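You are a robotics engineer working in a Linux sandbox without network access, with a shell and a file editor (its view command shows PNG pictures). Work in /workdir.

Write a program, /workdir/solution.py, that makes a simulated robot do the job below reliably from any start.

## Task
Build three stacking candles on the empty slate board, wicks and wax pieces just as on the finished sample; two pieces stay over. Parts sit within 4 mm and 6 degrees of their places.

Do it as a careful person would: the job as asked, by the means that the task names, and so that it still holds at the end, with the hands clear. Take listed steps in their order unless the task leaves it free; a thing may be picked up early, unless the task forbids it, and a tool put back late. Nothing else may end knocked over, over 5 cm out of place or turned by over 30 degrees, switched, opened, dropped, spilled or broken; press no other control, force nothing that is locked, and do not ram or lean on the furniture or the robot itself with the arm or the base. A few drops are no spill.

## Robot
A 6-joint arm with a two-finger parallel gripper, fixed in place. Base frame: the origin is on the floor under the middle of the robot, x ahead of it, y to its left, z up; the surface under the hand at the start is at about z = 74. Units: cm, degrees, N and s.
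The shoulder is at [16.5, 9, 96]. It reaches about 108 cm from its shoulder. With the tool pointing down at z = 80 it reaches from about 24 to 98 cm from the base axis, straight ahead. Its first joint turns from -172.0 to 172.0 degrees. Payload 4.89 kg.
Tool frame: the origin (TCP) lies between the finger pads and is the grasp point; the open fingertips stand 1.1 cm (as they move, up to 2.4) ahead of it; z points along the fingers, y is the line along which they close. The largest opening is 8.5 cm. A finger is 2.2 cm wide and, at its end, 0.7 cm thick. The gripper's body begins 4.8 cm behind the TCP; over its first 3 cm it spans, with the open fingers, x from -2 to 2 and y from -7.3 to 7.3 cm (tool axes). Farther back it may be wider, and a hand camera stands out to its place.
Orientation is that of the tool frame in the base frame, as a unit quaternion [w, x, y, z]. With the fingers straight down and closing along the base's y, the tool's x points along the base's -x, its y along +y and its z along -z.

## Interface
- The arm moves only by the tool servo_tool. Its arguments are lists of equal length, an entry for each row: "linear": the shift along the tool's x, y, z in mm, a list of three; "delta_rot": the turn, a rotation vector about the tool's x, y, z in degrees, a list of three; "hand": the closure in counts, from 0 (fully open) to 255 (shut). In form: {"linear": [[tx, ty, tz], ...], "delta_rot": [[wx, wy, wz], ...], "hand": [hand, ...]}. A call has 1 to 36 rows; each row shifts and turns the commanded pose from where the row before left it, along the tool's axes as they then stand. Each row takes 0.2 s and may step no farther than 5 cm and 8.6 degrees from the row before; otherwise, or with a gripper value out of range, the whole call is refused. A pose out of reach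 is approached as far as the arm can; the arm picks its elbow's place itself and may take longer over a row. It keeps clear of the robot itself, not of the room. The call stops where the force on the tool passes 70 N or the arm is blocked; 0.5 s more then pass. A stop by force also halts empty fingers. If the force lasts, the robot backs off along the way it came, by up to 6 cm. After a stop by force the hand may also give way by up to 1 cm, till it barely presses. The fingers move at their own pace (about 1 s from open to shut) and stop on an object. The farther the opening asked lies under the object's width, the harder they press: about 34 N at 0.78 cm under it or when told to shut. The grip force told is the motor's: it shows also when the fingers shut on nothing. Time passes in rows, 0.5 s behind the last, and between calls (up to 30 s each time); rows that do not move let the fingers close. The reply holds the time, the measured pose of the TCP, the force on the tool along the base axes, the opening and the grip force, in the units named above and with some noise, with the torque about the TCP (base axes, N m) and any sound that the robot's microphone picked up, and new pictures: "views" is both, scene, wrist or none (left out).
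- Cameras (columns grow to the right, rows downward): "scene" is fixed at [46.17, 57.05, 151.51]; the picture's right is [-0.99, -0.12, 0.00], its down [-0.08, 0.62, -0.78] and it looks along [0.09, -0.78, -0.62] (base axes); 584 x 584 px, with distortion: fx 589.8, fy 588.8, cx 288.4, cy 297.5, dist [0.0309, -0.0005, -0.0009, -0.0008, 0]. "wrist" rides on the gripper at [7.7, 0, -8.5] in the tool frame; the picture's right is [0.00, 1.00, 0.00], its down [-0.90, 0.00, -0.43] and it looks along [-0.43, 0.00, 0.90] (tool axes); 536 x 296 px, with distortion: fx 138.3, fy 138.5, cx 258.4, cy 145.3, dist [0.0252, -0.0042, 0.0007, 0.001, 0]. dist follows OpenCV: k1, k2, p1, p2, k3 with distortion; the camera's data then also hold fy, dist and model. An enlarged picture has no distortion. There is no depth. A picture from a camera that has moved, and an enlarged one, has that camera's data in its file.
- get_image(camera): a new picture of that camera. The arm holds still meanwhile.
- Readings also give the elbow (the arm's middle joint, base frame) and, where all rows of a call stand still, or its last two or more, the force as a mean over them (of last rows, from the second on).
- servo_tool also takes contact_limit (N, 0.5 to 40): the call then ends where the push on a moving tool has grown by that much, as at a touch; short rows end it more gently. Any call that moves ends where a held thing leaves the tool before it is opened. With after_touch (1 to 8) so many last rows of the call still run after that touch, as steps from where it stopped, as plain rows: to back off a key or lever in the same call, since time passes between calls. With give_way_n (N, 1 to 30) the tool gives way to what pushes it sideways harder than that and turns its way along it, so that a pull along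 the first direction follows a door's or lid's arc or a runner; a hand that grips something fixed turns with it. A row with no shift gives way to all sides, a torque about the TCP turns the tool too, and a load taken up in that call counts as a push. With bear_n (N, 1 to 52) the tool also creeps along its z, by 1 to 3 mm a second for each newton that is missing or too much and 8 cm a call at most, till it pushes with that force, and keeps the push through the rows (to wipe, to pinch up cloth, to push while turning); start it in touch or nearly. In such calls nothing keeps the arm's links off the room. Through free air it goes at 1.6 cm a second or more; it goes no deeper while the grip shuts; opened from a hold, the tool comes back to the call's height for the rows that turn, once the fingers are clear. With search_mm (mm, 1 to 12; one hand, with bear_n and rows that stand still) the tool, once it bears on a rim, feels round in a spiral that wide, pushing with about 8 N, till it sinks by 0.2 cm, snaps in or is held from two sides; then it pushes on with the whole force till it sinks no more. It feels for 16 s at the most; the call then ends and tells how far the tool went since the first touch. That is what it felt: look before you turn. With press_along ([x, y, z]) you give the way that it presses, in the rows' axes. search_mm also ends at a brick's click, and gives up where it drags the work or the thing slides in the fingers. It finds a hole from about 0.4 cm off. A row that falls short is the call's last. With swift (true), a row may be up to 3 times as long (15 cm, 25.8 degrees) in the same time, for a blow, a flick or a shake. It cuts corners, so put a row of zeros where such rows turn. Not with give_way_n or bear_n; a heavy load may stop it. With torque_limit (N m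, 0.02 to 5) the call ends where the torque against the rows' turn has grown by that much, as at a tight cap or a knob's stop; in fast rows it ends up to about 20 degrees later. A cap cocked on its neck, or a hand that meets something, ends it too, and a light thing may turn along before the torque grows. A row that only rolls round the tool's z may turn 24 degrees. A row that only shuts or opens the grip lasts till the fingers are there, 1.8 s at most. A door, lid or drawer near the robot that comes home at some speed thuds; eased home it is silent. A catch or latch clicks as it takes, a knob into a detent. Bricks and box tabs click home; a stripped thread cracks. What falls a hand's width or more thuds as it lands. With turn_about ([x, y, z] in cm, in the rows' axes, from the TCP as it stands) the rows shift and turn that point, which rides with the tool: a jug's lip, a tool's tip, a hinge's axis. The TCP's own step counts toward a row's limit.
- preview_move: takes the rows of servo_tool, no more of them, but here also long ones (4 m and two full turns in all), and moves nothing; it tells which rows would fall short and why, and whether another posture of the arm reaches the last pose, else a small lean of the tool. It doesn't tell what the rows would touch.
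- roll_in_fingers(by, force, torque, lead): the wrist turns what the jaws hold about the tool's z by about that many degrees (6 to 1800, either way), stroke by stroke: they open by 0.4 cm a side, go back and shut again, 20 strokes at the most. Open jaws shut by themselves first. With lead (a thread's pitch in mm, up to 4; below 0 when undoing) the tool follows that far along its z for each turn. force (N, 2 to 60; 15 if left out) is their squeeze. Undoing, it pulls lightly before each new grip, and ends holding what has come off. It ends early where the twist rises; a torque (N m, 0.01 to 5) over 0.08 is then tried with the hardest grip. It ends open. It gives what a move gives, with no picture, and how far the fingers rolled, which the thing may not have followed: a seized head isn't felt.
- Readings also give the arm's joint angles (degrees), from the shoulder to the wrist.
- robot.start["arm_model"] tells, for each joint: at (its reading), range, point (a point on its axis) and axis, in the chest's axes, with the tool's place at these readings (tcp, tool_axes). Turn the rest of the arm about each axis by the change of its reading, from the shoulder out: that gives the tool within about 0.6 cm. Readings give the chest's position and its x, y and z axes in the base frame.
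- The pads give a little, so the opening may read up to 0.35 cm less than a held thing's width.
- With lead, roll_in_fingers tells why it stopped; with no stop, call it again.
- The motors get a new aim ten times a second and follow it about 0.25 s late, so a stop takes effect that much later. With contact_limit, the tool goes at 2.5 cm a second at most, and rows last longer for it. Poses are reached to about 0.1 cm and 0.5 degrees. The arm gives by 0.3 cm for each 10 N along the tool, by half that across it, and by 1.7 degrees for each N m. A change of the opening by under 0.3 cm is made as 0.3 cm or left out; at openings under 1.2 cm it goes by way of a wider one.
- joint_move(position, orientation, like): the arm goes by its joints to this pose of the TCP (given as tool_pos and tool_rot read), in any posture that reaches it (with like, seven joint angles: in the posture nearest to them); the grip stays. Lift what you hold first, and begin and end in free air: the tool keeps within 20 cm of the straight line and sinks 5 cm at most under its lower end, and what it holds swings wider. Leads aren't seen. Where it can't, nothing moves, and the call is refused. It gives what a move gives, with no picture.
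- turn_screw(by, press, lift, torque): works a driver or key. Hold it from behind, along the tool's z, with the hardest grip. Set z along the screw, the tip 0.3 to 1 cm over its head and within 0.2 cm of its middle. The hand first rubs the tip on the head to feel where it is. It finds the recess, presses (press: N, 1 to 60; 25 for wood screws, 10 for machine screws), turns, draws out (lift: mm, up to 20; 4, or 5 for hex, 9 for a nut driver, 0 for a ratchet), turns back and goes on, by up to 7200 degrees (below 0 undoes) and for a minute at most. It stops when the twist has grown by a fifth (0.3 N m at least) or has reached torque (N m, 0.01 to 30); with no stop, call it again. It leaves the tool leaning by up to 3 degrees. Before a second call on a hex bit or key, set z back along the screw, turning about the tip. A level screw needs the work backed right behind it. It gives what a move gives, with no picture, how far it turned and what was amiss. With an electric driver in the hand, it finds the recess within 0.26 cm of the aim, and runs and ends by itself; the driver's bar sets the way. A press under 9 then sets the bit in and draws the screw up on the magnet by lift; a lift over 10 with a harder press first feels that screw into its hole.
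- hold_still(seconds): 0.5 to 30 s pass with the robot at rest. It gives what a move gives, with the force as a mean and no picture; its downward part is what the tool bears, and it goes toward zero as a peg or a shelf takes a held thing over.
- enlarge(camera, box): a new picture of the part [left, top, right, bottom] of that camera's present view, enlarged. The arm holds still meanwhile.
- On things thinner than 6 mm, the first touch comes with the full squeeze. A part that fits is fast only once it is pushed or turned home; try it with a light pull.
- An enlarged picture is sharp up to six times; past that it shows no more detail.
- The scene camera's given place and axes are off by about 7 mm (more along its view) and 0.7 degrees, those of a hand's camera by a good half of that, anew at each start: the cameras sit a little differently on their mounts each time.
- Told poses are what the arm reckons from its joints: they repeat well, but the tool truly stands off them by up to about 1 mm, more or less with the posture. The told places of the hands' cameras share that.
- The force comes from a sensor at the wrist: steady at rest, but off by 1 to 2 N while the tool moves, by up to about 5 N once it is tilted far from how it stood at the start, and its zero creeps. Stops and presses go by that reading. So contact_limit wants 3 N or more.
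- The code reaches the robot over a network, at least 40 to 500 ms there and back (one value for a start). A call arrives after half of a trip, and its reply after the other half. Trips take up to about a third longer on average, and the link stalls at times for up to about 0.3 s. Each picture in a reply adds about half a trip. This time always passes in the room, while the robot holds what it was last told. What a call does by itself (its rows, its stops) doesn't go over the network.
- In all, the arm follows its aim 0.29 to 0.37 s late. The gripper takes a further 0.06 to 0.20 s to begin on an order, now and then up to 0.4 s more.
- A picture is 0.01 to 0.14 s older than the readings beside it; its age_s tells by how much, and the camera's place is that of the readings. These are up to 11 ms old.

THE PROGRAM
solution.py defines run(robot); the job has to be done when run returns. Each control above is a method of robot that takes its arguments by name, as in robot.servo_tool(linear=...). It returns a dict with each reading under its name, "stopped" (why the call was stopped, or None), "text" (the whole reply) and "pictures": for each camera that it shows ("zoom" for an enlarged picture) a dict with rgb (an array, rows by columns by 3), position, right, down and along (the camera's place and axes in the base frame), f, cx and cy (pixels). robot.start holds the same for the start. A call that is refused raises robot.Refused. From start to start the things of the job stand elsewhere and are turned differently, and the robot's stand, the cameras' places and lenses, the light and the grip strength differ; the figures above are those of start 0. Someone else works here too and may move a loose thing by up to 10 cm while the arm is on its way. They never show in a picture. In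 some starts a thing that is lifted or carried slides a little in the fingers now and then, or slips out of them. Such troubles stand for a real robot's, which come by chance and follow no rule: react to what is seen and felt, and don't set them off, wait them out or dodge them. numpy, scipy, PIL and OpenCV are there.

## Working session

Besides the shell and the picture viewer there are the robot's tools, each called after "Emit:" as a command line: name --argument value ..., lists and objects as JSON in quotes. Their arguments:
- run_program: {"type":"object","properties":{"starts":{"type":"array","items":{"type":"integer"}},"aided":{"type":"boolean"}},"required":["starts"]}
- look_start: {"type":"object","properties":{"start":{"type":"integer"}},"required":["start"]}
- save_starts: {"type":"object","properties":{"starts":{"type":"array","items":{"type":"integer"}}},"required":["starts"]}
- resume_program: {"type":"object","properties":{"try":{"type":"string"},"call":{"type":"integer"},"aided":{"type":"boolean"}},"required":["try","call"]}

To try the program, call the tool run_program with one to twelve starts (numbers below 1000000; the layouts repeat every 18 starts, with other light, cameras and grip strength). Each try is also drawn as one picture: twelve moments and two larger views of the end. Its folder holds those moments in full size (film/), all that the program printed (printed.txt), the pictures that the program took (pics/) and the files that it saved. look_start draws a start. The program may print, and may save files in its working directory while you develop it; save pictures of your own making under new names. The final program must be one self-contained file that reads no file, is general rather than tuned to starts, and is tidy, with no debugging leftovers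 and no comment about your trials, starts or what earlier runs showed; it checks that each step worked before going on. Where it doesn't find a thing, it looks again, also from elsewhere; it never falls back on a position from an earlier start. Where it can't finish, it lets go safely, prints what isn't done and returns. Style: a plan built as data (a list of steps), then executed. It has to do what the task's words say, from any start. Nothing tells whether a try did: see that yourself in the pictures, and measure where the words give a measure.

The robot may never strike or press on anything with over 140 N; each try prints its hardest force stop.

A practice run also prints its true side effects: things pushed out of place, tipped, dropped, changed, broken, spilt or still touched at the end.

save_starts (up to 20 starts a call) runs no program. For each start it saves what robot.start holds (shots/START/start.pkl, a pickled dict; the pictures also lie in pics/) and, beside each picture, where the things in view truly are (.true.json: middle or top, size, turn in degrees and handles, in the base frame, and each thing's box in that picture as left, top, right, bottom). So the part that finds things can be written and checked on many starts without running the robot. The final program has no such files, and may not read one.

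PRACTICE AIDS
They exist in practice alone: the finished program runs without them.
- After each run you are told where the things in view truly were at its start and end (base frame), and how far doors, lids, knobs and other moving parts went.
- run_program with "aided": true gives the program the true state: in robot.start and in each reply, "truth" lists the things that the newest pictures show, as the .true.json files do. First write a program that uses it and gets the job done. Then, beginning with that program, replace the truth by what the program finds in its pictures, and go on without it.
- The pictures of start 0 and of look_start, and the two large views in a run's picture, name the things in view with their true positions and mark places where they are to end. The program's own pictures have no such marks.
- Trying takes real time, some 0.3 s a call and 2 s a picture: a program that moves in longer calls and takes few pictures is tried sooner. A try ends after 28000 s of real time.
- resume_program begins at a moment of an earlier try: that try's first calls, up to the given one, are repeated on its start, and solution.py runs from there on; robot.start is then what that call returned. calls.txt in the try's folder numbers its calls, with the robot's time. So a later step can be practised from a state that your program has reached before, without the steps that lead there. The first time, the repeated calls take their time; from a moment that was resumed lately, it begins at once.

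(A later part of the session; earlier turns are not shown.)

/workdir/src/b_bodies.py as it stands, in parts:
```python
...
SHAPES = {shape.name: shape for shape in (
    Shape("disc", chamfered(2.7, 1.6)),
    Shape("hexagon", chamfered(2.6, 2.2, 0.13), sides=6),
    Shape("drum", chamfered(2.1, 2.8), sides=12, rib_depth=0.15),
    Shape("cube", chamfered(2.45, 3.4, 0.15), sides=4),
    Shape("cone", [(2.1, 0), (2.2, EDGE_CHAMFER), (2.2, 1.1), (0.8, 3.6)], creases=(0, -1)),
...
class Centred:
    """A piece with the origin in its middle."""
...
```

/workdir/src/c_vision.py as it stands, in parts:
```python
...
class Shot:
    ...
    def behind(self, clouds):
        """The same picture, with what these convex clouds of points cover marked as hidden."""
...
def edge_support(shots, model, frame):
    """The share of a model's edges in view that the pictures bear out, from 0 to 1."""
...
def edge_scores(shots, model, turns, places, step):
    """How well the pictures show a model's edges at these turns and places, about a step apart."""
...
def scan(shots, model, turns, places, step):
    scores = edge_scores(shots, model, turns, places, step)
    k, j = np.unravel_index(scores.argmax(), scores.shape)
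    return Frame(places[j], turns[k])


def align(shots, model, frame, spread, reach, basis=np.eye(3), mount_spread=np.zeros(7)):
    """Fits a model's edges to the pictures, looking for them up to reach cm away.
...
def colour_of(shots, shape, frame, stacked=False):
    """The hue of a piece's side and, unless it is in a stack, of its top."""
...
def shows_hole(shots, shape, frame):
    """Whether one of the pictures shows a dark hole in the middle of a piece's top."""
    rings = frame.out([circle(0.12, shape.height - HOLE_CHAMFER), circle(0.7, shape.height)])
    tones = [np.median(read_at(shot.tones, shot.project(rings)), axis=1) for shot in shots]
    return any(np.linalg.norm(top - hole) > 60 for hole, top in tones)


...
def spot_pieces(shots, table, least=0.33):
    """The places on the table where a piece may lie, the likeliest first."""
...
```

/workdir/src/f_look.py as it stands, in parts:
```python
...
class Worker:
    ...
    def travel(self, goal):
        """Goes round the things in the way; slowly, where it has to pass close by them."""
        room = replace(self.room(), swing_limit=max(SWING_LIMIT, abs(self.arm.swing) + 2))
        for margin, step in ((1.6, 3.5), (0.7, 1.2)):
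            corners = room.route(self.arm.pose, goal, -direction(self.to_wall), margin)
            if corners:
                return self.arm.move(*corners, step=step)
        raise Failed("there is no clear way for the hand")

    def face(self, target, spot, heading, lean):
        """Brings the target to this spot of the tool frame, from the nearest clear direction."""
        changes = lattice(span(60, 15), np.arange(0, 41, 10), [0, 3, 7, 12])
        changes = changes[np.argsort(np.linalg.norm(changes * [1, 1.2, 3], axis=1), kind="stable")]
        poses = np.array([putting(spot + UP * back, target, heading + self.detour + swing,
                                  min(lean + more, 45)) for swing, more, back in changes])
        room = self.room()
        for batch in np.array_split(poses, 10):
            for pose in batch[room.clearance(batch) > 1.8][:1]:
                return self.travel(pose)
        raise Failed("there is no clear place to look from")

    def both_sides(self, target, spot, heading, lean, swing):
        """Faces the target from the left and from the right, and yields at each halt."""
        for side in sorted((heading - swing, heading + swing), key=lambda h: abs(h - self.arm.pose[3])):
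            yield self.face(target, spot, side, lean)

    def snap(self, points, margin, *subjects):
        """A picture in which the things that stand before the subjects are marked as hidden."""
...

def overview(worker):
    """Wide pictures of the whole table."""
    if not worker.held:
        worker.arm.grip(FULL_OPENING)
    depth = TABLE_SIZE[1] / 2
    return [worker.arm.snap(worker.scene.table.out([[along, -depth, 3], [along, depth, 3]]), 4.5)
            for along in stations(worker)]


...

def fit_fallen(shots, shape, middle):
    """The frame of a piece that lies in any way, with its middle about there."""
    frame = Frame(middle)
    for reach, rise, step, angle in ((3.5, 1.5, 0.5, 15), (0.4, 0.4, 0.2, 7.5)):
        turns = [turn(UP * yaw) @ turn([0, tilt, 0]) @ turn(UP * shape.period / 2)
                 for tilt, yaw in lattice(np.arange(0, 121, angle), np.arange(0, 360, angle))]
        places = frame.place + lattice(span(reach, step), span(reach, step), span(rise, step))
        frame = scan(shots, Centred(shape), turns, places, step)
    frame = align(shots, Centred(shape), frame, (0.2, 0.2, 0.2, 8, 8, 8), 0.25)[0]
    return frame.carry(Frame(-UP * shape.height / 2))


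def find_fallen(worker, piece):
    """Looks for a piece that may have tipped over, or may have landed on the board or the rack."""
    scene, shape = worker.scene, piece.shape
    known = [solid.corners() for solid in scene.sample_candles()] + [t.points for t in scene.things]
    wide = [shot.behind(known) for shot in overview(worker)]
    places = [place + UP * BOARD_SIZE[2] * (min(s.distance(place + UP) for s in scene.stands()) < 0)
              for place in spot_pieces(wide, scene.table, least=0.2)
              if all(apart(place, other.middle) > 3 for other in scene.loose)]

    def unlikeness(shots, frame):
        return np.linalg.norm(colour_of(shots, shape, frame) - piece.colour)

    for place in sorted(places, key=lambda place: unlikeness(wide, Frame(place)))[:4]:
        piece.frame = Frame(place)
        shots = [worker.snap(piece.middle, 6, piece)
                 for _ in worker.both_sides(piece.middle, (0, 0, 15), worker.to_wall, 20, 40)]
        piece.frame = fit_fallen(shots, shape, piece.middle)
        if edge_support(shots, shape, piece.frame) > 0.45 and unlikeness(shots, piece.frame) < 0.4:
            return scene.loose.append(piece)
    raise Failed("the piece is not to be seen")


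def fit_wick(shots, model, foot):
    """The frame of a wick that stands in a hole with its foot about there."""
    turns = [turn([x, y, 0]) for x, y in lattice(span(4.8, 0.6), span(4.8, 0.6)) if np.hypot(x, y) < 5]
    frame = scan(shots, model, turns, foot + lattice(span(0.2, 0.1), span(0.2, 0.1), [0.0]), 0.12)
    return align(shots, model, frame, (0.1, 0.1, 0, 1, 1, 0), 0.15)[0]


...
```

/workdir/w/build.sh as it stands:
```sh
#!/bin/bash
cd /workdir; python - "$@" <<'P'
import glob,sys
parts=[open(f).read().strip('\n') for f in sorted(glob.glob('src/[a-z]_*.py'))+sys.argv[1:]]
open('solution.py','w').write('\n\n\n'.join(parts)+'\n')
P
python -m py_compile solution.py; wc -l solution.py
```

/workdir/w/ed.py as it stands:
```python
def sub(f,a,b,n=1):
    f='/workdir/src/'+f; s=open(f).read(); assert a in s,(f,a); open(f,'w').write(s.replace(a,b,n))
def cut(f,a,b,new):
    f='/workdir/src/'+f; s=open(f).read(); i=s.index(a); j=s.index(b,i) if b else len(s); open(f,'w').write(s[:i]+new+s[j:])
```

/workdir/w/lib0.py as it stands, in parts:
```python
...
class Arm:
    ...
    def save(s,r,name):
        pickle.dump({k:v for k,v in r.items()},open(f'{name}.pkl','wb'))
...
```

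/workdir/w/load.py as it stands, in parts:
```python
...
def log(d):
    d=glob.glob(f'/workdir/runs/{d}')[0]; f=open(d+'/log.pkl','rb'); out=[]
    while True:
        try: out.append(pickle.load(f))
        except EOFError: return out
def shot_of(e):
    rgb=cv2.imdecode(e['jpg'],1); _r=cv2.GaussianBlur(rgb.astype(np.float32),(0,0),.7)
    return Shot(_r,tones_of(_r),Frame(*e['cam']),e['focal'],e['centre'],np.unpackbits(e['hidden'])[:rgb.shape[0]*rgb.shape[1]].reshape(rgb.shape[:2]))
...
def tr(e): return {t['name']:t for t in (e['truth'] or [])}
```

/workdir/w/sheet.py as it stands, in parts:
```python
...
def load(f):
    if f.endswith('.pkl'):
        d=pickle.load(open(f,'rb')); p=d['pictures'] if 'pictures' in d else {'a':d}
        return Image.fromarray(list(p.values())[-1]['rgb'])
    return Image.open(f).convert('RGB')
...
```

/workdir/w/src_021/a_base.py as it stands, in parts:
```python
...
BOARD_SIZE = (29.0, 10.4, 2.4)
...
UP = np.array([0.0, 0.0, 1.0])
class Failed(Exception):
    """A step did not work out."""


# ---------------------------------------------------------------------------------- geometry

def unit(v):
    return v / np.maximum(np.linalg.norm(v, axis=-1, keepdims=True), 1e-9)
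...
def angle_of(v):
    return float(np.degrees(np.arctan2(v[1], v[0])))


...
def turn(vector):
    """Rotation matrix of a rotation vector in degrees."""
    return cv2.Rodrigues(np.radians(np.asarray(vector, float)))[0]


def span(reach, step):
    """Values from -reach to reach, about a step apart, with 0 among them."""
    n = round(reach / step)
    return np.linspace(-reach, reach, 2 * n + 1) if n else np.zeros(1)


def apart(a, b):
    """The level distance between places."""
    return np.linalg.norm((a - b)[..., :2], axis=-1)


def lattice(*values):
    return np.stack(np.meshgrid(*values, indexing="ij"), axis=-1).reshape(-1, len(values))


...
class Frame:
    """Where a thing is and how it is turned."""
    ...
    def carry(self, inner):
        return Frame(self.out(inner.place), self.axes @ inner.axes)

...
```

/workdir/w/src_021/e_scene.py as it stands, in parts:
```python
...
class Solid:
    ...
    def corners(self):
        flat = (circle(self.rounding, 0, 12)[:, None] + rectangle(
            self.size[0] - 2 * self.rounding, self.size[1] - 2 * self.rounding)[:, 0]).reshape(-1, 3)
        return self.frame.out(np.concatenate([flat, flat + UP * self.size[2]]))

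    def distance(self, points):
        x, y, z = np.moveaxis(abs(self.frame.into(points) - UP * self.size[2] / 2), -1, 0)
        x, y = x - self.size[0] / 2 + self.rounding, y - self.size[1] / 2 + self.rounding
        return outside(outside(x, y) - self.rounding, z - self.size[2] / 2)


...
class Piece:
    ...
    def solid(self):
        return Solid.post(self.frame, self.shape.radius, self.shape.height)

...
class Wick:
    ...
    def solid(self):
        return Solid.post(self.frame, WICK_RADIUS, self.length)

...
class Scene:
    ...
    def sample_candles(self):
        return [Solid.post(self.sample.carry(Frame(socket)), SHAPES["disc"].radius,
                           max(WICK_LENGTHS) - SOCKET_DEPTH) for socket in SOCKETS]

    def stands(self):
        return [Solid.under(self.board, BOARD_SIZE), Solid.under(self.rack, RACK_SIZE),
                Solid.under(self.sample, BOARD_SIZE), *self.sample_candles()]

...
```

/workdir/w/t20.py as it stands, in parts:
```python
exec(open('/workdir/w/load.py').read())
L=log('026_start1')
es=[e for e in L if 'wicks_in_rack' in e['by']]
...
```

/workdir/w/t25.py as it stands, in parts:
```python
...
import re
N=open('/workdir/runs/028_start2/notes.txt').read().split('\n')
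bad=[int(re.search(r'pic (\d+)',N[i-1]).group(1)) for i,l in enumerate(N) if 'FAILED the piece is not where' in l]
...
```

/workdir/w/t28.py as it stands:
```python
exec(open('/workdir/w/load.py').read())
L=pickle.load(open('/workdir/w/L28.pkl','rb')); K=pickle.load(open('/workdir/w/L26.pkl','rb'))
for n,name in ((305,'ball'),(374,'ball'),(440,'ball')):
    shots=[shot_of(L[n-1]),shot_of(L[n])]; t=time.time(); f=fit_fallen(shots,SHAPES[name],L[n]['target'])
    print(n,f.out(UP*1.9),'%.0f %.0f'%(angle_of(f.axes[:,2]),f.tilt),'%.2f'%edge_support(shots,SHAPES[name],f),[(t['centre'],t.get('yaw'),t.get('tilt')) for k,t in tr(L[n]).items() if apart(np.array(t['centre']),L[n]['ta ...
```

```bash
cd /workdir; cat w/load.py; cat > w/t29.py <<'E'
exec(open('/workdir/w/load.py').read())
L=pickle.load(open('/workdir/w/L28.pkl','rb'))
ims=[]
for n,name in ((305,'ball'),(374,'ball'),(440,'ball')):
    for k in (n-1,n): ims.append(cv2.resize(np.uint8(shot_of(L[k]).rgb),(536,296)))
from PIL import Image
Image.fromarray(np.vstack([np.hstack(ims[i:i+2]) for i in (0,2,4)])).save('w/a.png')
E
python w/t29.py
```

```text
import glob,pickle,json,sys,time
import numpy as np
np.set_printoptions(precision=2,suppress=True,linewidth=200)
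for _f in sorted(glob.glob('/workdir/src/[a-y]_*.py')):
    exec(compile(open(_f).read(),_f,'exec'),globals())
def truth(s):
    return {t['name']:t for t in json.load(open(f'/workdir/shots/{s}/pics/000_scene.true.json'))['things']}
def start(s): return pickle.load(open(f'/workdir/shots/{s}/start.pkl','rb'))
class _R: pass
def rawshot(f,s=10):
    d=pickle.load(open(f,'rb')); r=_R(); r.start=start(s); A=Arm(r); A.reading=d['arm']
    s=Shot.of(d['pictures']['zoom']); s.camera.place=A.tool.place+s.camera.axes@A.lens.axes.T@A.lens.place
    return s.behind_spheres(carried(A.tool,finger_spheres(A.opening)))
def draw(shot,items=(),scale=1,text=''):
    im=shot.rgb.copy(); im[shot.hidden>0]+=[0,25,25]; im=cv2.resize(im.clip(0,255).astype('u1'),None,fx=scale,fy=scale,interpolation=cv2.INTER_CUBIC)
    for m,f in items:
        pts,_=visible_edges(shot,m,f,150); px=shot.project(f.out(pts))
        for q,ok in zip(px,shot.shows(px)):
            if ok: cv2.circle(im,tuple(int(v) for v in np.rint(((q+.5)*scale-.5)*16)),12,(0,255,255),-1,cv2.LINE_AA,4)
    cv2.putText(im,text,(5,16),0,.5,(255,255,255),3); cv2.putText(im,text,(5,16),0,.5,(0,0,0),1)
    return im
def sheet(ims,cols=3,f='/workdir/w/a.png'):
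    h=max(i.shape[0] for i in ims); w=max(i.shape[1] for i in ims); o=np.zeros((h*((len(ims)+cols-1)//cols),w*cols,3),'u1')
    for k,i in enumerate(ims): o[k//cols*h:k//cols*h+i.shape[0],k%cols*w:k%cols*w+i.shape[1]]=i
    cv2.imwrite(f,o[...,::-1])
def topim(v,pts=(),scale=3):
    im=np.clip(150*np.exp(v.colour)*v.known[...,None],0,255).astype('u1').transpose(1,0,2)[::-1]; im=cv2.resize(im,None,fx=scale,fy=scale,interpolation=cv2.INTER_NEAREST)
    for p in pts:
        q=v.frame.into(p); cv2.circle(im,(int(im.shape[1]/2+q[0]/v.cell*scale),int(im.shape[0]/2-q[1]/v.cell*scale)),3,(0,0,0),-1)
    return im
def log(d):
    d=glob.glob(f'/workdir/runs/{d}')[0]; f=open(d+'/log.pkl','rb'); out=[]
    while True:
        try: out.append(pickle.load(f))
        except EOFError: return out
def shot_of(e):
    rgb=cv2.imdecode(e['jpg'],1); _r=cv2.GaussianBlur(rgb.astype(np.float32),(0,0),.7)
    return Shot(_r,tones_of(_r),Frame(*e['cam']),e['focal'],e['centre'],np.unpackbits(e['hidden'])[:rgb.shape[0]*rgb.shape[1]].reshape(rgb.shape[:2]))
def scene_at(e):
    S=e['state']; F=lambda x: x and Frame(*x)
    sc=Scene(F(S['table']),F(S['board']),F(S['sample']),F(S['rack']),[Wick(l,F(f)) for l,f in S['wicks']])
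    sc.kit=[Piece(SHAPES[n],c,F(f)) for n,c,f,_ in S['pieces']]; sc.loose=[p for p,x in zip(sc.kit,S['pieces']) if x[3]]
    sc.candles=[Candle(k+1,[w for w in sc.wicks if w.length==l][0],[Layer(sc.kit[i].shape,sc.kit[i].colour,F(f),sc.kit[i],pl) for i,f,pl in ls]) for k,(l,ls) in enumerate(S['candles'])]
    return sc
def worker_at(e):
    w=Worker.__new__(Worker); w.scene=scene_at(e); w.attempt=0; w.held=None; w.hold=None; w.arm=_R(); w.arm.shoulder=e['state']['shoulder']; w.arm.opening=e['opening']; return w
def tr(e): return {t['name']:t for t in (e['truth'] or [])}
```

View /workdir/w/a.png

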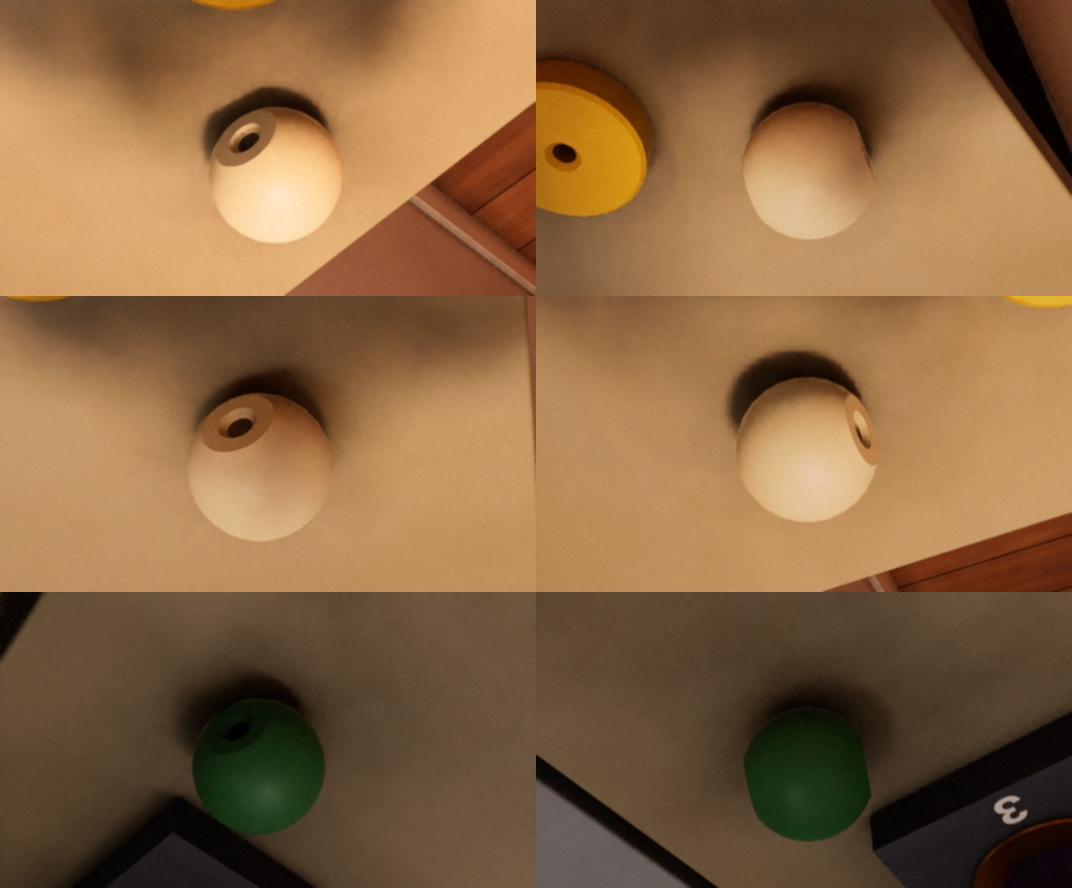

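```bash
cd /workdir; cat > w/t29.py <<'E'
exec(open('/workdir/w/load.py').read())
L=pickle.load(open('/workdir/w/L28.pkl','rb'))
def fit2(shots, shape, middle):
    model = Centred(shape)
    def turns(angle):
        return [turn(UP * yaw) @ turn([0, tilt, 0]) @ turn(UP * shape.period / 2)
                 for tilt, yaw in lattice(np.arange(0, 121, angle), np.arange(0, 360, angle))]
    t=time.time()
    frame = scan(shots, model, turns(30), middle + lattice(span(3.5, .5), span(3.5, .5), span(1.5, .5)), .5)
    frame = align(shots, model, frame, (0.3, 0.3, 0.3, 8, 8, 8), 0.4)[0]
    print(frame.place,time.time()-t)
    T=turns(10); P=frame.place+lattice(span(.15,.15),span(.15,.15),span(.15,.15))
    sc=edge_scores(shots,model,T,P,0.15); print(time.time()-t)
    out=[]
    for k in np.argsort(-sc.max(1))[:12]:
        f=align(shots, model, Frame(P[sc[k].argmax()],T[k]), (0.2, 0.2, 0.2, 8, 8, 8), 0.2)[0]
        g=f.carry(Frame(-UP*shape.height/2))
        print('  %.3f'%sc[k].max(),f.place,'%.0f %.0f'%(angle_of(f.axes[:,2]),f.tilt),'%.2f'%edge_support(shots,model,f),shows_hole(shots,shape,g))
    print(time.time()-t)
for n,name in ((374,'ball'),(305,'ball'),(440,'ball')):
    shots=[shot_of(L[n-1]),shot_of(L[n])]; fit2(shots,SHAPES[name],L[n]['target'])
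    print(n,[(t['centre'],t.get('yaw'),t.get('tilt')) for k,t in tr(L[n]).items() if apart(np.array(t['centre']),L[n]['target'])<3])
E
python w/t29.py
```

```text
[79.94 -4.29 76.1 ] 7.5244834423065186
9.179799795150757
  0.524 [79.93 -4.29 76.1 ] -159 101 0.60 True
  0.518 [79.93 -4.28 76.1 ] -42 96 0.85 False
  0.516 [79.93 -4.29 76.1 ] 20 80 0.68 False
  0.515 [79.93 -4.28 76.1 ] 138 84 0.85 True
  0.512 [79.94 -4.29 76.09] -167 100 0.69 True
  0.509 [79.94 -4.29 76.09] 19 91 0.61 False
  0.509 [79.94 -4.29 76.1 ] -68 90 0.67 False
  0.509 [79.93 -4.28 76.1 ] 138 84 0.85 True
  0.509 [79.94 -4.29 76.09] 12 80 0.68 False
  0.508 [79.94 -4.29 76.09] -150 92 0.68 False
  0.507 [79.94 -4.29 76.08] 112 90 0.67 False
  0.506 [79.94 -4.29 76.09] 30 88 0.68 False
10.07399606704712
374 [([80.0, -4.3, 76.2], 61.0, 96)]
[79.23  0.17 76.07] 7.085203409194946
8.475601196289062
  0.520 [79.23  0.18 76.05] -154 85 0.80 True
  0.520 [79.23  0.18 76.05] 26 95 0.80 False
  0.519 [79.23  0.18 76.05] -154 85 0.80 True
  0.517 [79.19  0.2  76.07] 109 106 0.65 False
  0.517 [79.23  0.18 76.06] 26 95 0.79 False
  0.515 [79.23  0.18 76.05] 26 95 0.80 False
  0.513 [79.19  0.2  76.07] -81 80 0.65 False
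  0.511 [79.19  0.2  76.07] 100 100 0.65 False
  0.510 [79.19  0.2  76.07] -71 74 0.65 False
  0.510 [79.2   0.19 76.07] 118 107 0.63 False
  0.508 [79.2   0.19 76.07] -61 73 0.63 False
  0.508 [79.23  0.18 76.06] 26 95 0.79 False
9.254661083221436
305 [([79.3, 0.2, 76.1], 115.0, 84)]
[ 13.81 -78.64  75.99] 9.45231294631958
11.021448612213135
  0.627 [ 13.81 -78.64  75.99] -163 84 0.87 True
  0.623 [ 13.81 -78.64  75.99] 17 96 0.87 False
  0.612 [ 13.81 -78.64  75.99] -164 85 0.86 True
  0.609 [ 13.81 -78.64  75.99] -163 84 0.87 True
  0.607 [ 13.81 -78.64  75.99] 16 95 0.84 False
  0.604 [ 13.81 -78.64  75.99] 17 96 0.87 False
  0.559 [ 13.81 -78.64  75.99] -50 59 0.61 False
  0.553 [ 13.81 -78.64  75.99] 130 121 0.61 False
  0.552 [ 13.81 -78.64  75.99] 17 96 0.87 False
  0.551 [ 13.81 -78.64  75.99] 10 82 0.64 False
  0.545 [ 13.81 -78.64  75.99] -169 98 0.64 False
  0.543 [ 13.81 -78.64  75.99] -69 70 0.63 False
11.965385437011719
440 [([13.9, -78.7, 76.1], 109.0, 84)]
```

```bash
cd /workdir; cat w/ed.py; python - <<'E'
exec(open('w/ed.py').read())
cut('src/f_look.py','def fit_fallen(','def fit_wick(','''def fit_fallen(shots, shape, middle):
    """The frame of a piece that lies in any way, with its middle about there."""
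    model, frame = Centred(shape), Frame(middle)
    for reach, rise, step, angle in ((3.5, 1.4, 0.7, 22.5), (0.4, 0.4, 0.2, 10)):
        turns = [turn(UP * yaw) @ turn([0, tilt, 0]) @ turn(UP * shape.period / 2)
                 for tilt, yaw in lattice(np.arange(0, 121, angle), np.arange(0, 360, angle))]
        places = frame.place + lattice(span(reach, step), span(reach, step), span(rise, step))
        scores = edge_scores(shots, model, turns, places, step)
        starts = [Frame(places[scores[k].argmax()], turns[k])
                  for k in np.argsort(-scores.max(axis=1))[:20]]
        fits = [align(shots, model, start, (step, step, step, 8, 8, 8), step)[0] for start in starts]
        frame = max(fits, key=lambda fit: edge_support(shots, model, fit))
    return frame.carry(Frame(-UP * shape.height / 2))


def find_fallen(worker, piece):
    """Looks for a piece that may have tipped over, or may have landed on the board or the rack."""
    scene, shape = worker.scene, piece.shape
    known = [solid.corners() for solid in scene.sample_candles()] + [t.points for t in scene.things]
    wide = [shot.behind(known) for shot in overview(worker)]
    places = [place + UP * BOARD_SIZE[2] * (min(s.distance(place + UP) for s in scene.stands()) < 0)
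              for place in spot_pieces(wide, scene.table, least=0.2)
              if all(apart(place, other.middle) > 3 for other in scene.loose)]

    def unlikeness(shots, frame):
        return np.linalg.norm(colour_of(shots, shape, frame) - piece.colour)

    doubts = [unlikeness(wide, Frame(place)) + 0.02 * rank for rank, place in enumerate(places)]
    for k in np.argsort(doubts)[:6]:
        piece.frame = Frame(places[k])
        with suppress(NoRoom):
            shots = [worker.snap(piece.middle, 6, piece)
                     for _ in worker.both_sides(piece.middle, (0, 0, 15), worker.to_wall, 20, 40)]
            piece.frame = fit_fallen(shots, shape, piece.middle)
            if edge_support(shots, shape, piece.frame) > 0.45 and unlikeness(shots, piece.frame) < 0.4:
                return scene.loose.append(piece)
    raise Failed("the piece is not to be seen")


''')
sub('src/a_base.py','''    """A step did not work out."""
''','''    """A step did not work out."""


class NoRoom(Failed):
    """The hand cannot get there without meeting something."""
''')
sub('src/f_look.py','raise Failed("there is no clear way for the hand")','raise NoRoom("there is no clear way for the hand")')
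sub('src/f_look.py','raise Failed("there is no clear place to look from")','raise NoRoom("there is no clear place to look from")')
E
grep -n "def fit_wick" -B3 src/f_look.py
cat > w/t30.py <<'E'
exec(open('/workdir/w/load.py').read())
for run in ('026_start1','027_start2','028_start2'):
    L=log(run); idx=[e['n'] for e in L if e['by'][1]=='find_fallen' or (len(e['by'])>1 and 'find_fallen' in e['by'][:2] and 'overview' not in e['by'])]
    for a,b in zip(idx[::2],idx[1::2]):
        near=[t for k,t in tr(L[b]).items() if apart(np.array(t['centre']),L[b]['target'])<3.5 and any(s in k for s in SHAPES) and 'sample' not in k]
        if not near: print(run,b,'nothing'); continue
        name=[s for s in SHAPES if s in near[0]['name']][0]; shots=[shot_of(L[a]),shot_of(L[b])]; t=time.time()
        f=fit_fallen(shots,SHAPES[name],L[b]['target'])
        print(run,b,name,f.out(UP*SHAPES[name].height/2),'%.0f %.0f'%(angle_of(f.axes[:,2]),f.tilt),'%.2f'%edge_support(shots,SHAPES[name],f),[(t['name'],t['centre'],t.get('yaw'),t.get('tilt')) for t in near],'%.0fs'%(time.time()-t),flush=True)
    del L
E
python w/t30.py
```

```text
def sub(f,a,b,n=1):
    f='/workdir/src/'+f; s=open(f).read(); assert a in s,(f,a); open(f,'w').write(s.replace(a,b,n))
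def cut(f,a,b,new):
    f='/workdir/src/'+f; s=open(f).read(); i=s.index(a); j=s.index(b,i) if b else len(s); open(f,'w').write(s[:i]+new+s[j:])
222-    raise Failed("the piece is not to be seen")
223-
224-
225:def fit_wick(shots, model, foot):Traceback (most recent call last):
  File "<stdin>", line 2, in <module>
  File "<string>", line 4, in cut
FileNotFoundError: [Errno 2] No such file or directory: '/workdir/src/src/f_look.py'
Traceback (most recent call last):
  File "/workdir/w/t30.py", line 5, in <module>
    near=[t for k,t in tr(L[b]).items() if apart(np.array(t['centre']),L[b]['target'])<3.5 and any(s in k for s in SHAPES) and 'sample' not in k]
                                           ^^^^^^^^^^^^^^^^^^^^^^^^^^^^^^^^^^^^^^^^^^^^^^^
ValueError: The truth value of an array with more than one element is ambiguous. Use a.any() or a.all()
```

```bash
cd /workdir; python - <<'E'
exec(open('w/ed.py').read())
cut('f_look.py','def fit_fallen(','def fit_wick(','''def fit_fallen(shots, shape, middle):
    """The frame of a piece that lies in any way, with its middle about there."""
    model, frame = Centred(shape), Frame(middle)
    for reach, rise, step, angle in ((3.5, 1.4, 0.7, 22.5), (0.4, 0.4, 0.2, 10)):
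        turns = [turn(UP * yaw) @ turn([0, tilt, 0]) @ turn(UP * shape.period / 2)
                 for tilt, yaw in lattice(np.arange(0, 121, angle), np.arange(0, 360, angle))]
        places = frame.place + lattice(span(reach, step), span(reach, step), span(rise, step))
        scores = edge_scores(shots, model, turns, places, step)
        starts = [Frame(places[scores[k].argmax()], turns[k])
                  for k in np.argsort(-scores.max(axis=1))[:20]]
        fits = [align(shots, model, start, (step, step, step, 8, 8, 8), step)[0] for start in starts]
        frame = max(fits, key=lambda fit: edge_support(shots, model, fit))
    return frame.carry(Frame(-UP * shape.height / 2))


def find_fallen(worker, piece):
    """Looks for a piece that may have tipped over, or may have landed on the board or the rack."""
    scene, shape = worker.scene, piece.shape
    known = [solid.corners() for solid in scene.sample_candles()] + [t.points for t in scene.things]
    wide = [shot.behind(known) for shot in overview(worker)]
    places = [place + UP * BOARD_SIZE[2] * (min(s.distance(place + UP) for s in scene.stands()) < 0)
              for place in spot_pieces(wide, scene.table, least=0.2)
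              if all(apart(place, other.middle) > 3 for other in scene.loose)]

    def unlikeness(shots, frame):
        return np.linalg.norm(colour_of(shots, shape, frame) - piece.colour)

    doubts = [unlikeness(wide, Frame(place)) + 0.02 * rank for rank, place in enumerate(places)]
    for k in np.argsort(doubts)[:6]:
        piece.frame = Frame(places[k])
        with suppress(NoRoom):
            shots = [worker.snap(piece.middle, 6, piece)
                     for _ in worker.both_sides(piece.middle, (0, 0, 15), worker.to_wall, 20, 40)]
            piece.frame = fit_fallen(shots, shape, piece.middle)
            if edge_support(shots, shape, piece.frame) > 0.45 and unlikeness(shots, piece.frame) < 0.4:
                return scene.loose.append(piece)
    raise Failed("the piece is not to be seen")


''')
sub('a_base.py','''    """A step did not work out."""
''','''    """A step did not work out."""


class NoRoom(Failed):
    """The hand cannot get there without meeting something."""
''')
sub('f_look.py','raise Failed("there is no clear way for the hand")','raise NoRoom("there is no clear way for the hand")')
sub('f_look.py','raise Failed("there is no clear place to look from")','raise NoRoom("there is no clear place to look from")')
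E
cat > w/t30.py <<'E'
exec(open('/workdir/w/load.py').read())
for run in ('026_start1','027_start2','028_start2'):
    L=log(run); idx=[e['n'] for e in L if 'find_fallen' in e['by'] and 'overview' not in e['by']]
    for a,b in zip(idx[::2],idx[1::2]):
        near=[t for k,t in tr(L[b]).items() if apart(np.array(t['centre']),L[b]['target'])<3.5 and any(s in k for s in SHAPES) and 'sample' not in k]
        if not near: print(run,b,'nothing'); continue
        name=[s for s in SHAPES if s in near[0]['name']][0]; shots=[shot_of(L[a]),shot_of(L[b])]; t=time.time()
        f=fit_fallen(shots,SHAPES[name],L[b]['target'])
        print(run,b,name,f.out(UP*SHAPES[name].height/2),'%.0f %.0f'%(angle_of(f.axes[:,2]),f.tilt),'%.2f'%edge_support(shots,SHAPES[name],f),[(t['name'],t['centre'],t.get('yaw'),t.get('tilt')) for t in near],'%.0fs'%(time.time()-t),flush=True)
    del L
E
python w/t30.py
```

```text
026_start1 170 disc [ 64.07 -44.92  77.04] 131 8 0.76 [('blue wax disc', [64.1, -44.9, 77.1], -83.0, 8)] 11s
026_start1 214 nothing
026_start1 216 nothing
026_start1 218 nothing
026_start1 220 nothing
026_start1 238 nothing
026_start1 240 nothing
026_start1 242 cube [ 63.75 -44.05  77.81] 174 0 0.86 [('cream wax cube', [63.8, -44.1, 77.8], -90.0, 0)] 10s
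026_start1 309 cone [ 56.7  -39.85  75.54] -29 119 0.86 [('yellow wax cone', [56.7, -39.9, 75.6], 81.0, 119)] 12s
026_start1 329 cone [ 56.69 -39.85  75.53] -29 119 0.89 [('yellow wax cone', [56.7, -39.9, 75.6], 81.0, 119)] 11s
026_start1 349 cone [ 56.72 -39.86  75.54] -29 119 0.88 [('yellow wax cone', [56.7, -39.9, 75.6], 81.0, 119)] 13s
026_start1 369 cone [ 56.7  -39.87  75.53] -29 119 0.84 [('yellow wax cone', [56.7, -39.9, 75.6], 81.0, 119)] 10s
026_start1 389 cone [ 56.68 -39.87  75.53] -29 119 0.88 [('yellow wax cone', [56.7, -39.9, 75.6], 81.0, 119)] 9s
026_start1 422 cube [ 54.71 -49.2   75.71] -47 90 0.77 [('green wax cube', [54.7, -49.2, 75.7], 43.0, 90)] 8s
026_start1 455 drum [ 50.78 -57.08  77.51] 132 8 0.78 [('purple ribbed wax drum', [50.8, -57.1, 77.5], 143.0, 8)] 8s
026_start1 585 cube [ 41.66 -52.5   75.71] 86 90 0.71 [('green wax cube', [41.7, -52.5, 75.7], -4.0, 90)] 8s
026_start1 587 nothing
026_start1 589 nothing
026_start1 591 nothing
026_start1 611 cube [ 41.67 -52.47  75.73] 86 90 0.74 [('green wax cube', [41.7, -52.5, 75.7], -4.0, 90)] 8s
026_start1 613 nothing
026_start1 615 nothing
026_start1 617 nothing
026_start1 637 cube [ 41.66 -52.48  75.72] 86 90 0.73 [('green wax cube', [41.7, -52.5, 75.7], -4.0, 90)] 8s
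026_start1 639 nothing
026_start1 641 nothing
026_start1 643 nothing
026_start1 663 cube [ 41.66 -52.48  75.72] -94 90 0.74 [('green wax cube', [41.7, -52.5, 75.7], -4.0, 90)] 8s
026_start1 665 nothing
026_start1 667 nothing
026_start1 669 nothing
026_start1 693 cube [ 41.65 -52.49  75.74] 86 90 0.72 [('green wax cube', [41.7, -52.5, 75.7], -4.0, 90)] 9s
026_start1 695 nothing
026_start1 697 nothing
026_start1 699 nothing
028_start2 139 nothing
028_start2 141 cube [ 13.41 -78.84  75.66] 18 90 0.79 [('cream wax cube', [13.5, -78.9, 75.7], -72.0, 90)] 10s
028_start2 206 drum [ 11.66 -79.96  76.01] 39 91 0.69 [('red ribbed wax drum', [11.7, -80.0, 76.1], -51.0, 90)] 9s
028_start2 249 nothing
028_start2 251 cone [78.42  0.24 75.46] -129 119 0.89 [('yellow wax cone', [78.4, 0.3, 75.6], -43.0, 119)] 8s
028_start2 305 ball [79.23  0.18 76.05] 26 95 0.80 [('cream wax ball', [79.3, 0.2, 76.1], 115.0, 84)] 10s
028_start2 333 nothing
028_start2 353 nothing
028_start2 371 nothing
028_start2 373 ball [79.91 -4.23 76.17] 138 84 0.87 [('cream wax ball', [80.0, -4.3, 76.2], 61.0, 96)] 9s
028_start2 399 nothing
028_start2 439 ball [ 13.83 -78.64  75.96] -42 57 0.74 [('green wax ball', [13.9, -78.7, 76.1], 109.0, 84)] 9s
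```

```bash
cd /workdir; python w/t28.py; python w/kin2.py "range(0,8)" 2>&1 | tail -12; awk 'length>100' src/*.py | wc -l; awk 'length>104 {print FILENAME": "FNR": "length}' src/*.py
```

```text
305 [79.23  0.18 76.05] 26 95 0.80 [([79.3, 0.2, 76.1], 115.0, 84)] 9s
374 [79.93 -4.28 76.1 ] -42 96 0.85 [([80.0, -4.3, 76.2], 61.0, 96)] 8s
440 [ 13.81 -78.64  75.99] 17 96 0.87 [([13.9, -78.7, 76.1], 109.0, 84)] 9s
0 ok ball [-3. -9.] 79 ['9'] 0  
1 ok drum [ 14. -10.] -23 ['0'] 0  
2 FAIL ball [-4. -8.] -36 [] 6 {'the fingers cannot get a'} 
3 ok drum [ 3. -9.] -28 ['13'] 0  
4 ok ball [-13. -11.] 20 ['6'] 0  
5 ok ball [-26.  15.] 12 ['17'] 0  
6 ok ball [ 25. -10.] 108 ['0'] 0  
7 ok cone [28. -8.] -27 ['53', '20'] 1 {'the fallen piece does no'} (-0.49, '', ['retrieve', 'set_down', 'lower', 'feel'])
37
src/e_scene.py: 20: 105
src/f_look.py: 156: 106
src/h_handle.py: 41: 105
src/h_handle.py: 118: 105
src/i_steps.py: 131: 121
```

```bash
cd /workdir; awk 'length>100 {print FILENAME":"FNR": "$0}' src/*.py; cat > w/unused.py <<'E'
import ast,re,sys
s=open('/workdir/solution.py').read(); t=ast.parse(s); names=set()
for n in ast.walk(t):
    if isinstance(n,(ast.FunctionDef,ast.ClassDef)): names.add(n.name)
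    if isinstance(n,(ast.Import,ast.ImportFrom)): names|={a.asname or a.name for a in n.names}
for n in t.body:
    if isinstance(n,ast.Assign): names|={x.id for tg in n.targets for x in ast.walk(tg) if isinstance(x,ast.Name)}
print('unused globals',[n for n in names if len(re.findall(r'\b'+n+r'\b',s))<2])
for f in ast.walk(t):
    if isinstance(f,ast.FunctionDef):
        st={x.id for x in ast.walk(f) if isinstance(x,ast.Name) and isinstance(x.ctx,ast.Store)}|{a.arg for a in f.args.args}
        ld={x.id for x in ast.walk(f) if isinstance(x,ast.Name) and isinstance(x.ctx,ast.Load)}
        u=st-ld-{'_','self'}
        if u: print(f.name,u)
E
w/build.sh; python w/unused.py
```

```text
src/b_bodies.py:34:         self.rings = np.array([direction(angles) * (r - dent)[:, None] + UP * z for r, z in profile])
src/b_bodies.py:59:             found.append(loop(ring)[((ring * sight)[:, :2].sum(-1) > 0) != (sight[:, 2] * outward > 0)])
src/b_bodies.py:147:     corners = np.array([[-1, 1, 0], [-1, -1, 0], [1, -1, 0], [1, 1, 0]]) * [length / 2, width / 2, 0]
src/c_vision.py:212:         colours.append(read_at(shot.rgb, pixels)[shot.shows(pixels) & (facing > 0.8 * facing.max())])
src/c_vision.py:285:     """The table: a khaki rectangle on a red floor, with the wall on the side away from the robot."""
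src/d_arm.py:6:     return lattice(*[np.linspace(a + radius, b - radius, round((b - a - 2 * radius) / radius / 1.3) + 1)
src/d_arm.py:63:     return np.pad(centres, ((0, 0), (0, 0), (0, 1)), constant_values=5.8), within_reach & steady, swing
src/d_arm.py:144:         pixels = view.project(np.reshape(points, (-1, 1, 3)) + margin * np.r_[np.eye(3), -np.eye(3)])
src/e_scene.py:20:         return Solid(self.frame.carry(Frame(-UP * margin)), np.add(self.size, 2 * margin), self.rounding)
src/e_scene.py:28:             self.size[0] - 2 * self.rounding, self.size[1] - 2 * self.rounding)[:, 0]).reshape(-1, 3)
src/e_scene.py:97:     """A piece as the sample shows it, with its seat on the board, and the loose one that is like it."""
src/e_scene.py:171:             if within(*old.into(thing.frame.place)[:2], RACK_SIZE if name == "rack" else BOARD_SIZE):
src/f_look.py:56:         for side in sorted((heading - swing, heading + swing), key=lambda h: abs(h - self.arm.pose[3])):
src/f_look.py:66:         return shot.behind(thing.points for thing in {*self.scene.things, self.held} - {None, *subjects}
src/f_look.py:108:     board, mount = align(shots, BOARD_EDGES, board, (1, 1, 0, 0, 0, 3), 1, mount_spread=MOUNT_SPREAD)
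src/f_look.py:126:     for swing, lean, spot in ((65, 15, (-1, 0, 14)), (35, 30, (3.5, 0, 12)), (0, 35, (4.5, 0, 11.5)),
src/f_look.py:156:     if supports[shape] < max(0.36, 1.1 * supports[second]) or not shows_hole(shots, shape, frames[shape]):
src/f_look.py:178:     places = [place for place in [*places, *[p.frame.place for p, gap in gaps.items() if gap >= 1.2]]
src/f_look.py:201:         fits = [align(shots, model, start, (step, step, step, 8, 8, 8), step)[0] for start in starts]
src/f_look.py:225:             if edge_support(shots, shape, piece.frame) > 0.45 and unlikeness(shots, piece.frame) < 0.4:
src/f_look.py:232:     turns = [turn([x, y, 0]) for x, y in lattice(span(4.8, 0.6), span(4.8, 0.6)) if np.hypot(x, y) < 5]
src/g_sample.py:25:     front = direction(angle_of(shot.camera.place - socket) + span(24, 6)) * 2.0 + UP * HEIGHT_STEP / 2
src/g_sample.py:34:             merit -= HEIGHT_STEP * np.minimum(np.linalg.norm(hues[level:top] - hue, axis=1), 0.6).sum()
src/g_sample.py:60:         raise Failed(f"the sample shows {len(layers)} pieces, and {len(pieces)} are seen on the table")
src/g_sample.py:61:     misfit = np.array([[np.sum((layer.colour - piece.colour) ** 2) + 10 * (layer.shape != piece.shape)
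src/h_handle.py:41:     best = np.argmax(np.minimum(gaps, 1.2) - abs(np.array(poses)[:, 3] - near) / 200 - (gaps < TIGHTEST))
src/h_handle.py:65:     open_air = hand_pose(worker.scene.table.out([0, -TABLE_SIZE[1] / 3, 28]), worker.to_wall, pose[4])
src/h_handle.py:76:     for (high, skew), lean in itertools.product(liberties if shape.prism else [(0, 0)], OTHER_LEANS):
src/h_handle.py:112:     """The pose, if any, for taking a tipped piece from which the hand turns it most nearly upright."""
src/h_handle.py:118:             [piece.frame, reverse][:1 + shape.reversible], span(360, 180), np.linspace(*LEAN_RANGE, 10)):
src/h_handle.py:191:         pose = grasp_pose(shape, frame.place, flat_heading(shape, frame.yaw, square), pose[4]) + liberty
src/h_handle.py:247:     """Puts the piece on a free place where it can be taken for threading despite these obstacles."""
src/h_handle.py:260:         later = grasp_pose(piece.shape, place, worker.to_wall + np.clip(swing, -30, 30), WORK_LEANS[0])
src/i_steps.py:108:                 move_aside(worker, other, [*obstacles, Solid.post(piece.frame, 10, 1)], patience - 1)
src/i_steps.py:131:     seen = align(shots, stretch, wick.frame, (0, 0.15, 0, 1, 0, 0), 0.3, tool_frame([0, 0, 0, heading + 180, 0]).axes)[0]
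src/i_steps.py:178:         arm.feel(upright_pose(worker.hold, mouth - UP * (SOCKET_DEPTH - 0.1), heading), 8, step=0.12)
src/i_steps.py:202:     """The hand pose, near this heading, that stands the held piece there, turned as its layer is."""
2148 solution.py
unused globals ['run']
inspect {'pieces'}
```

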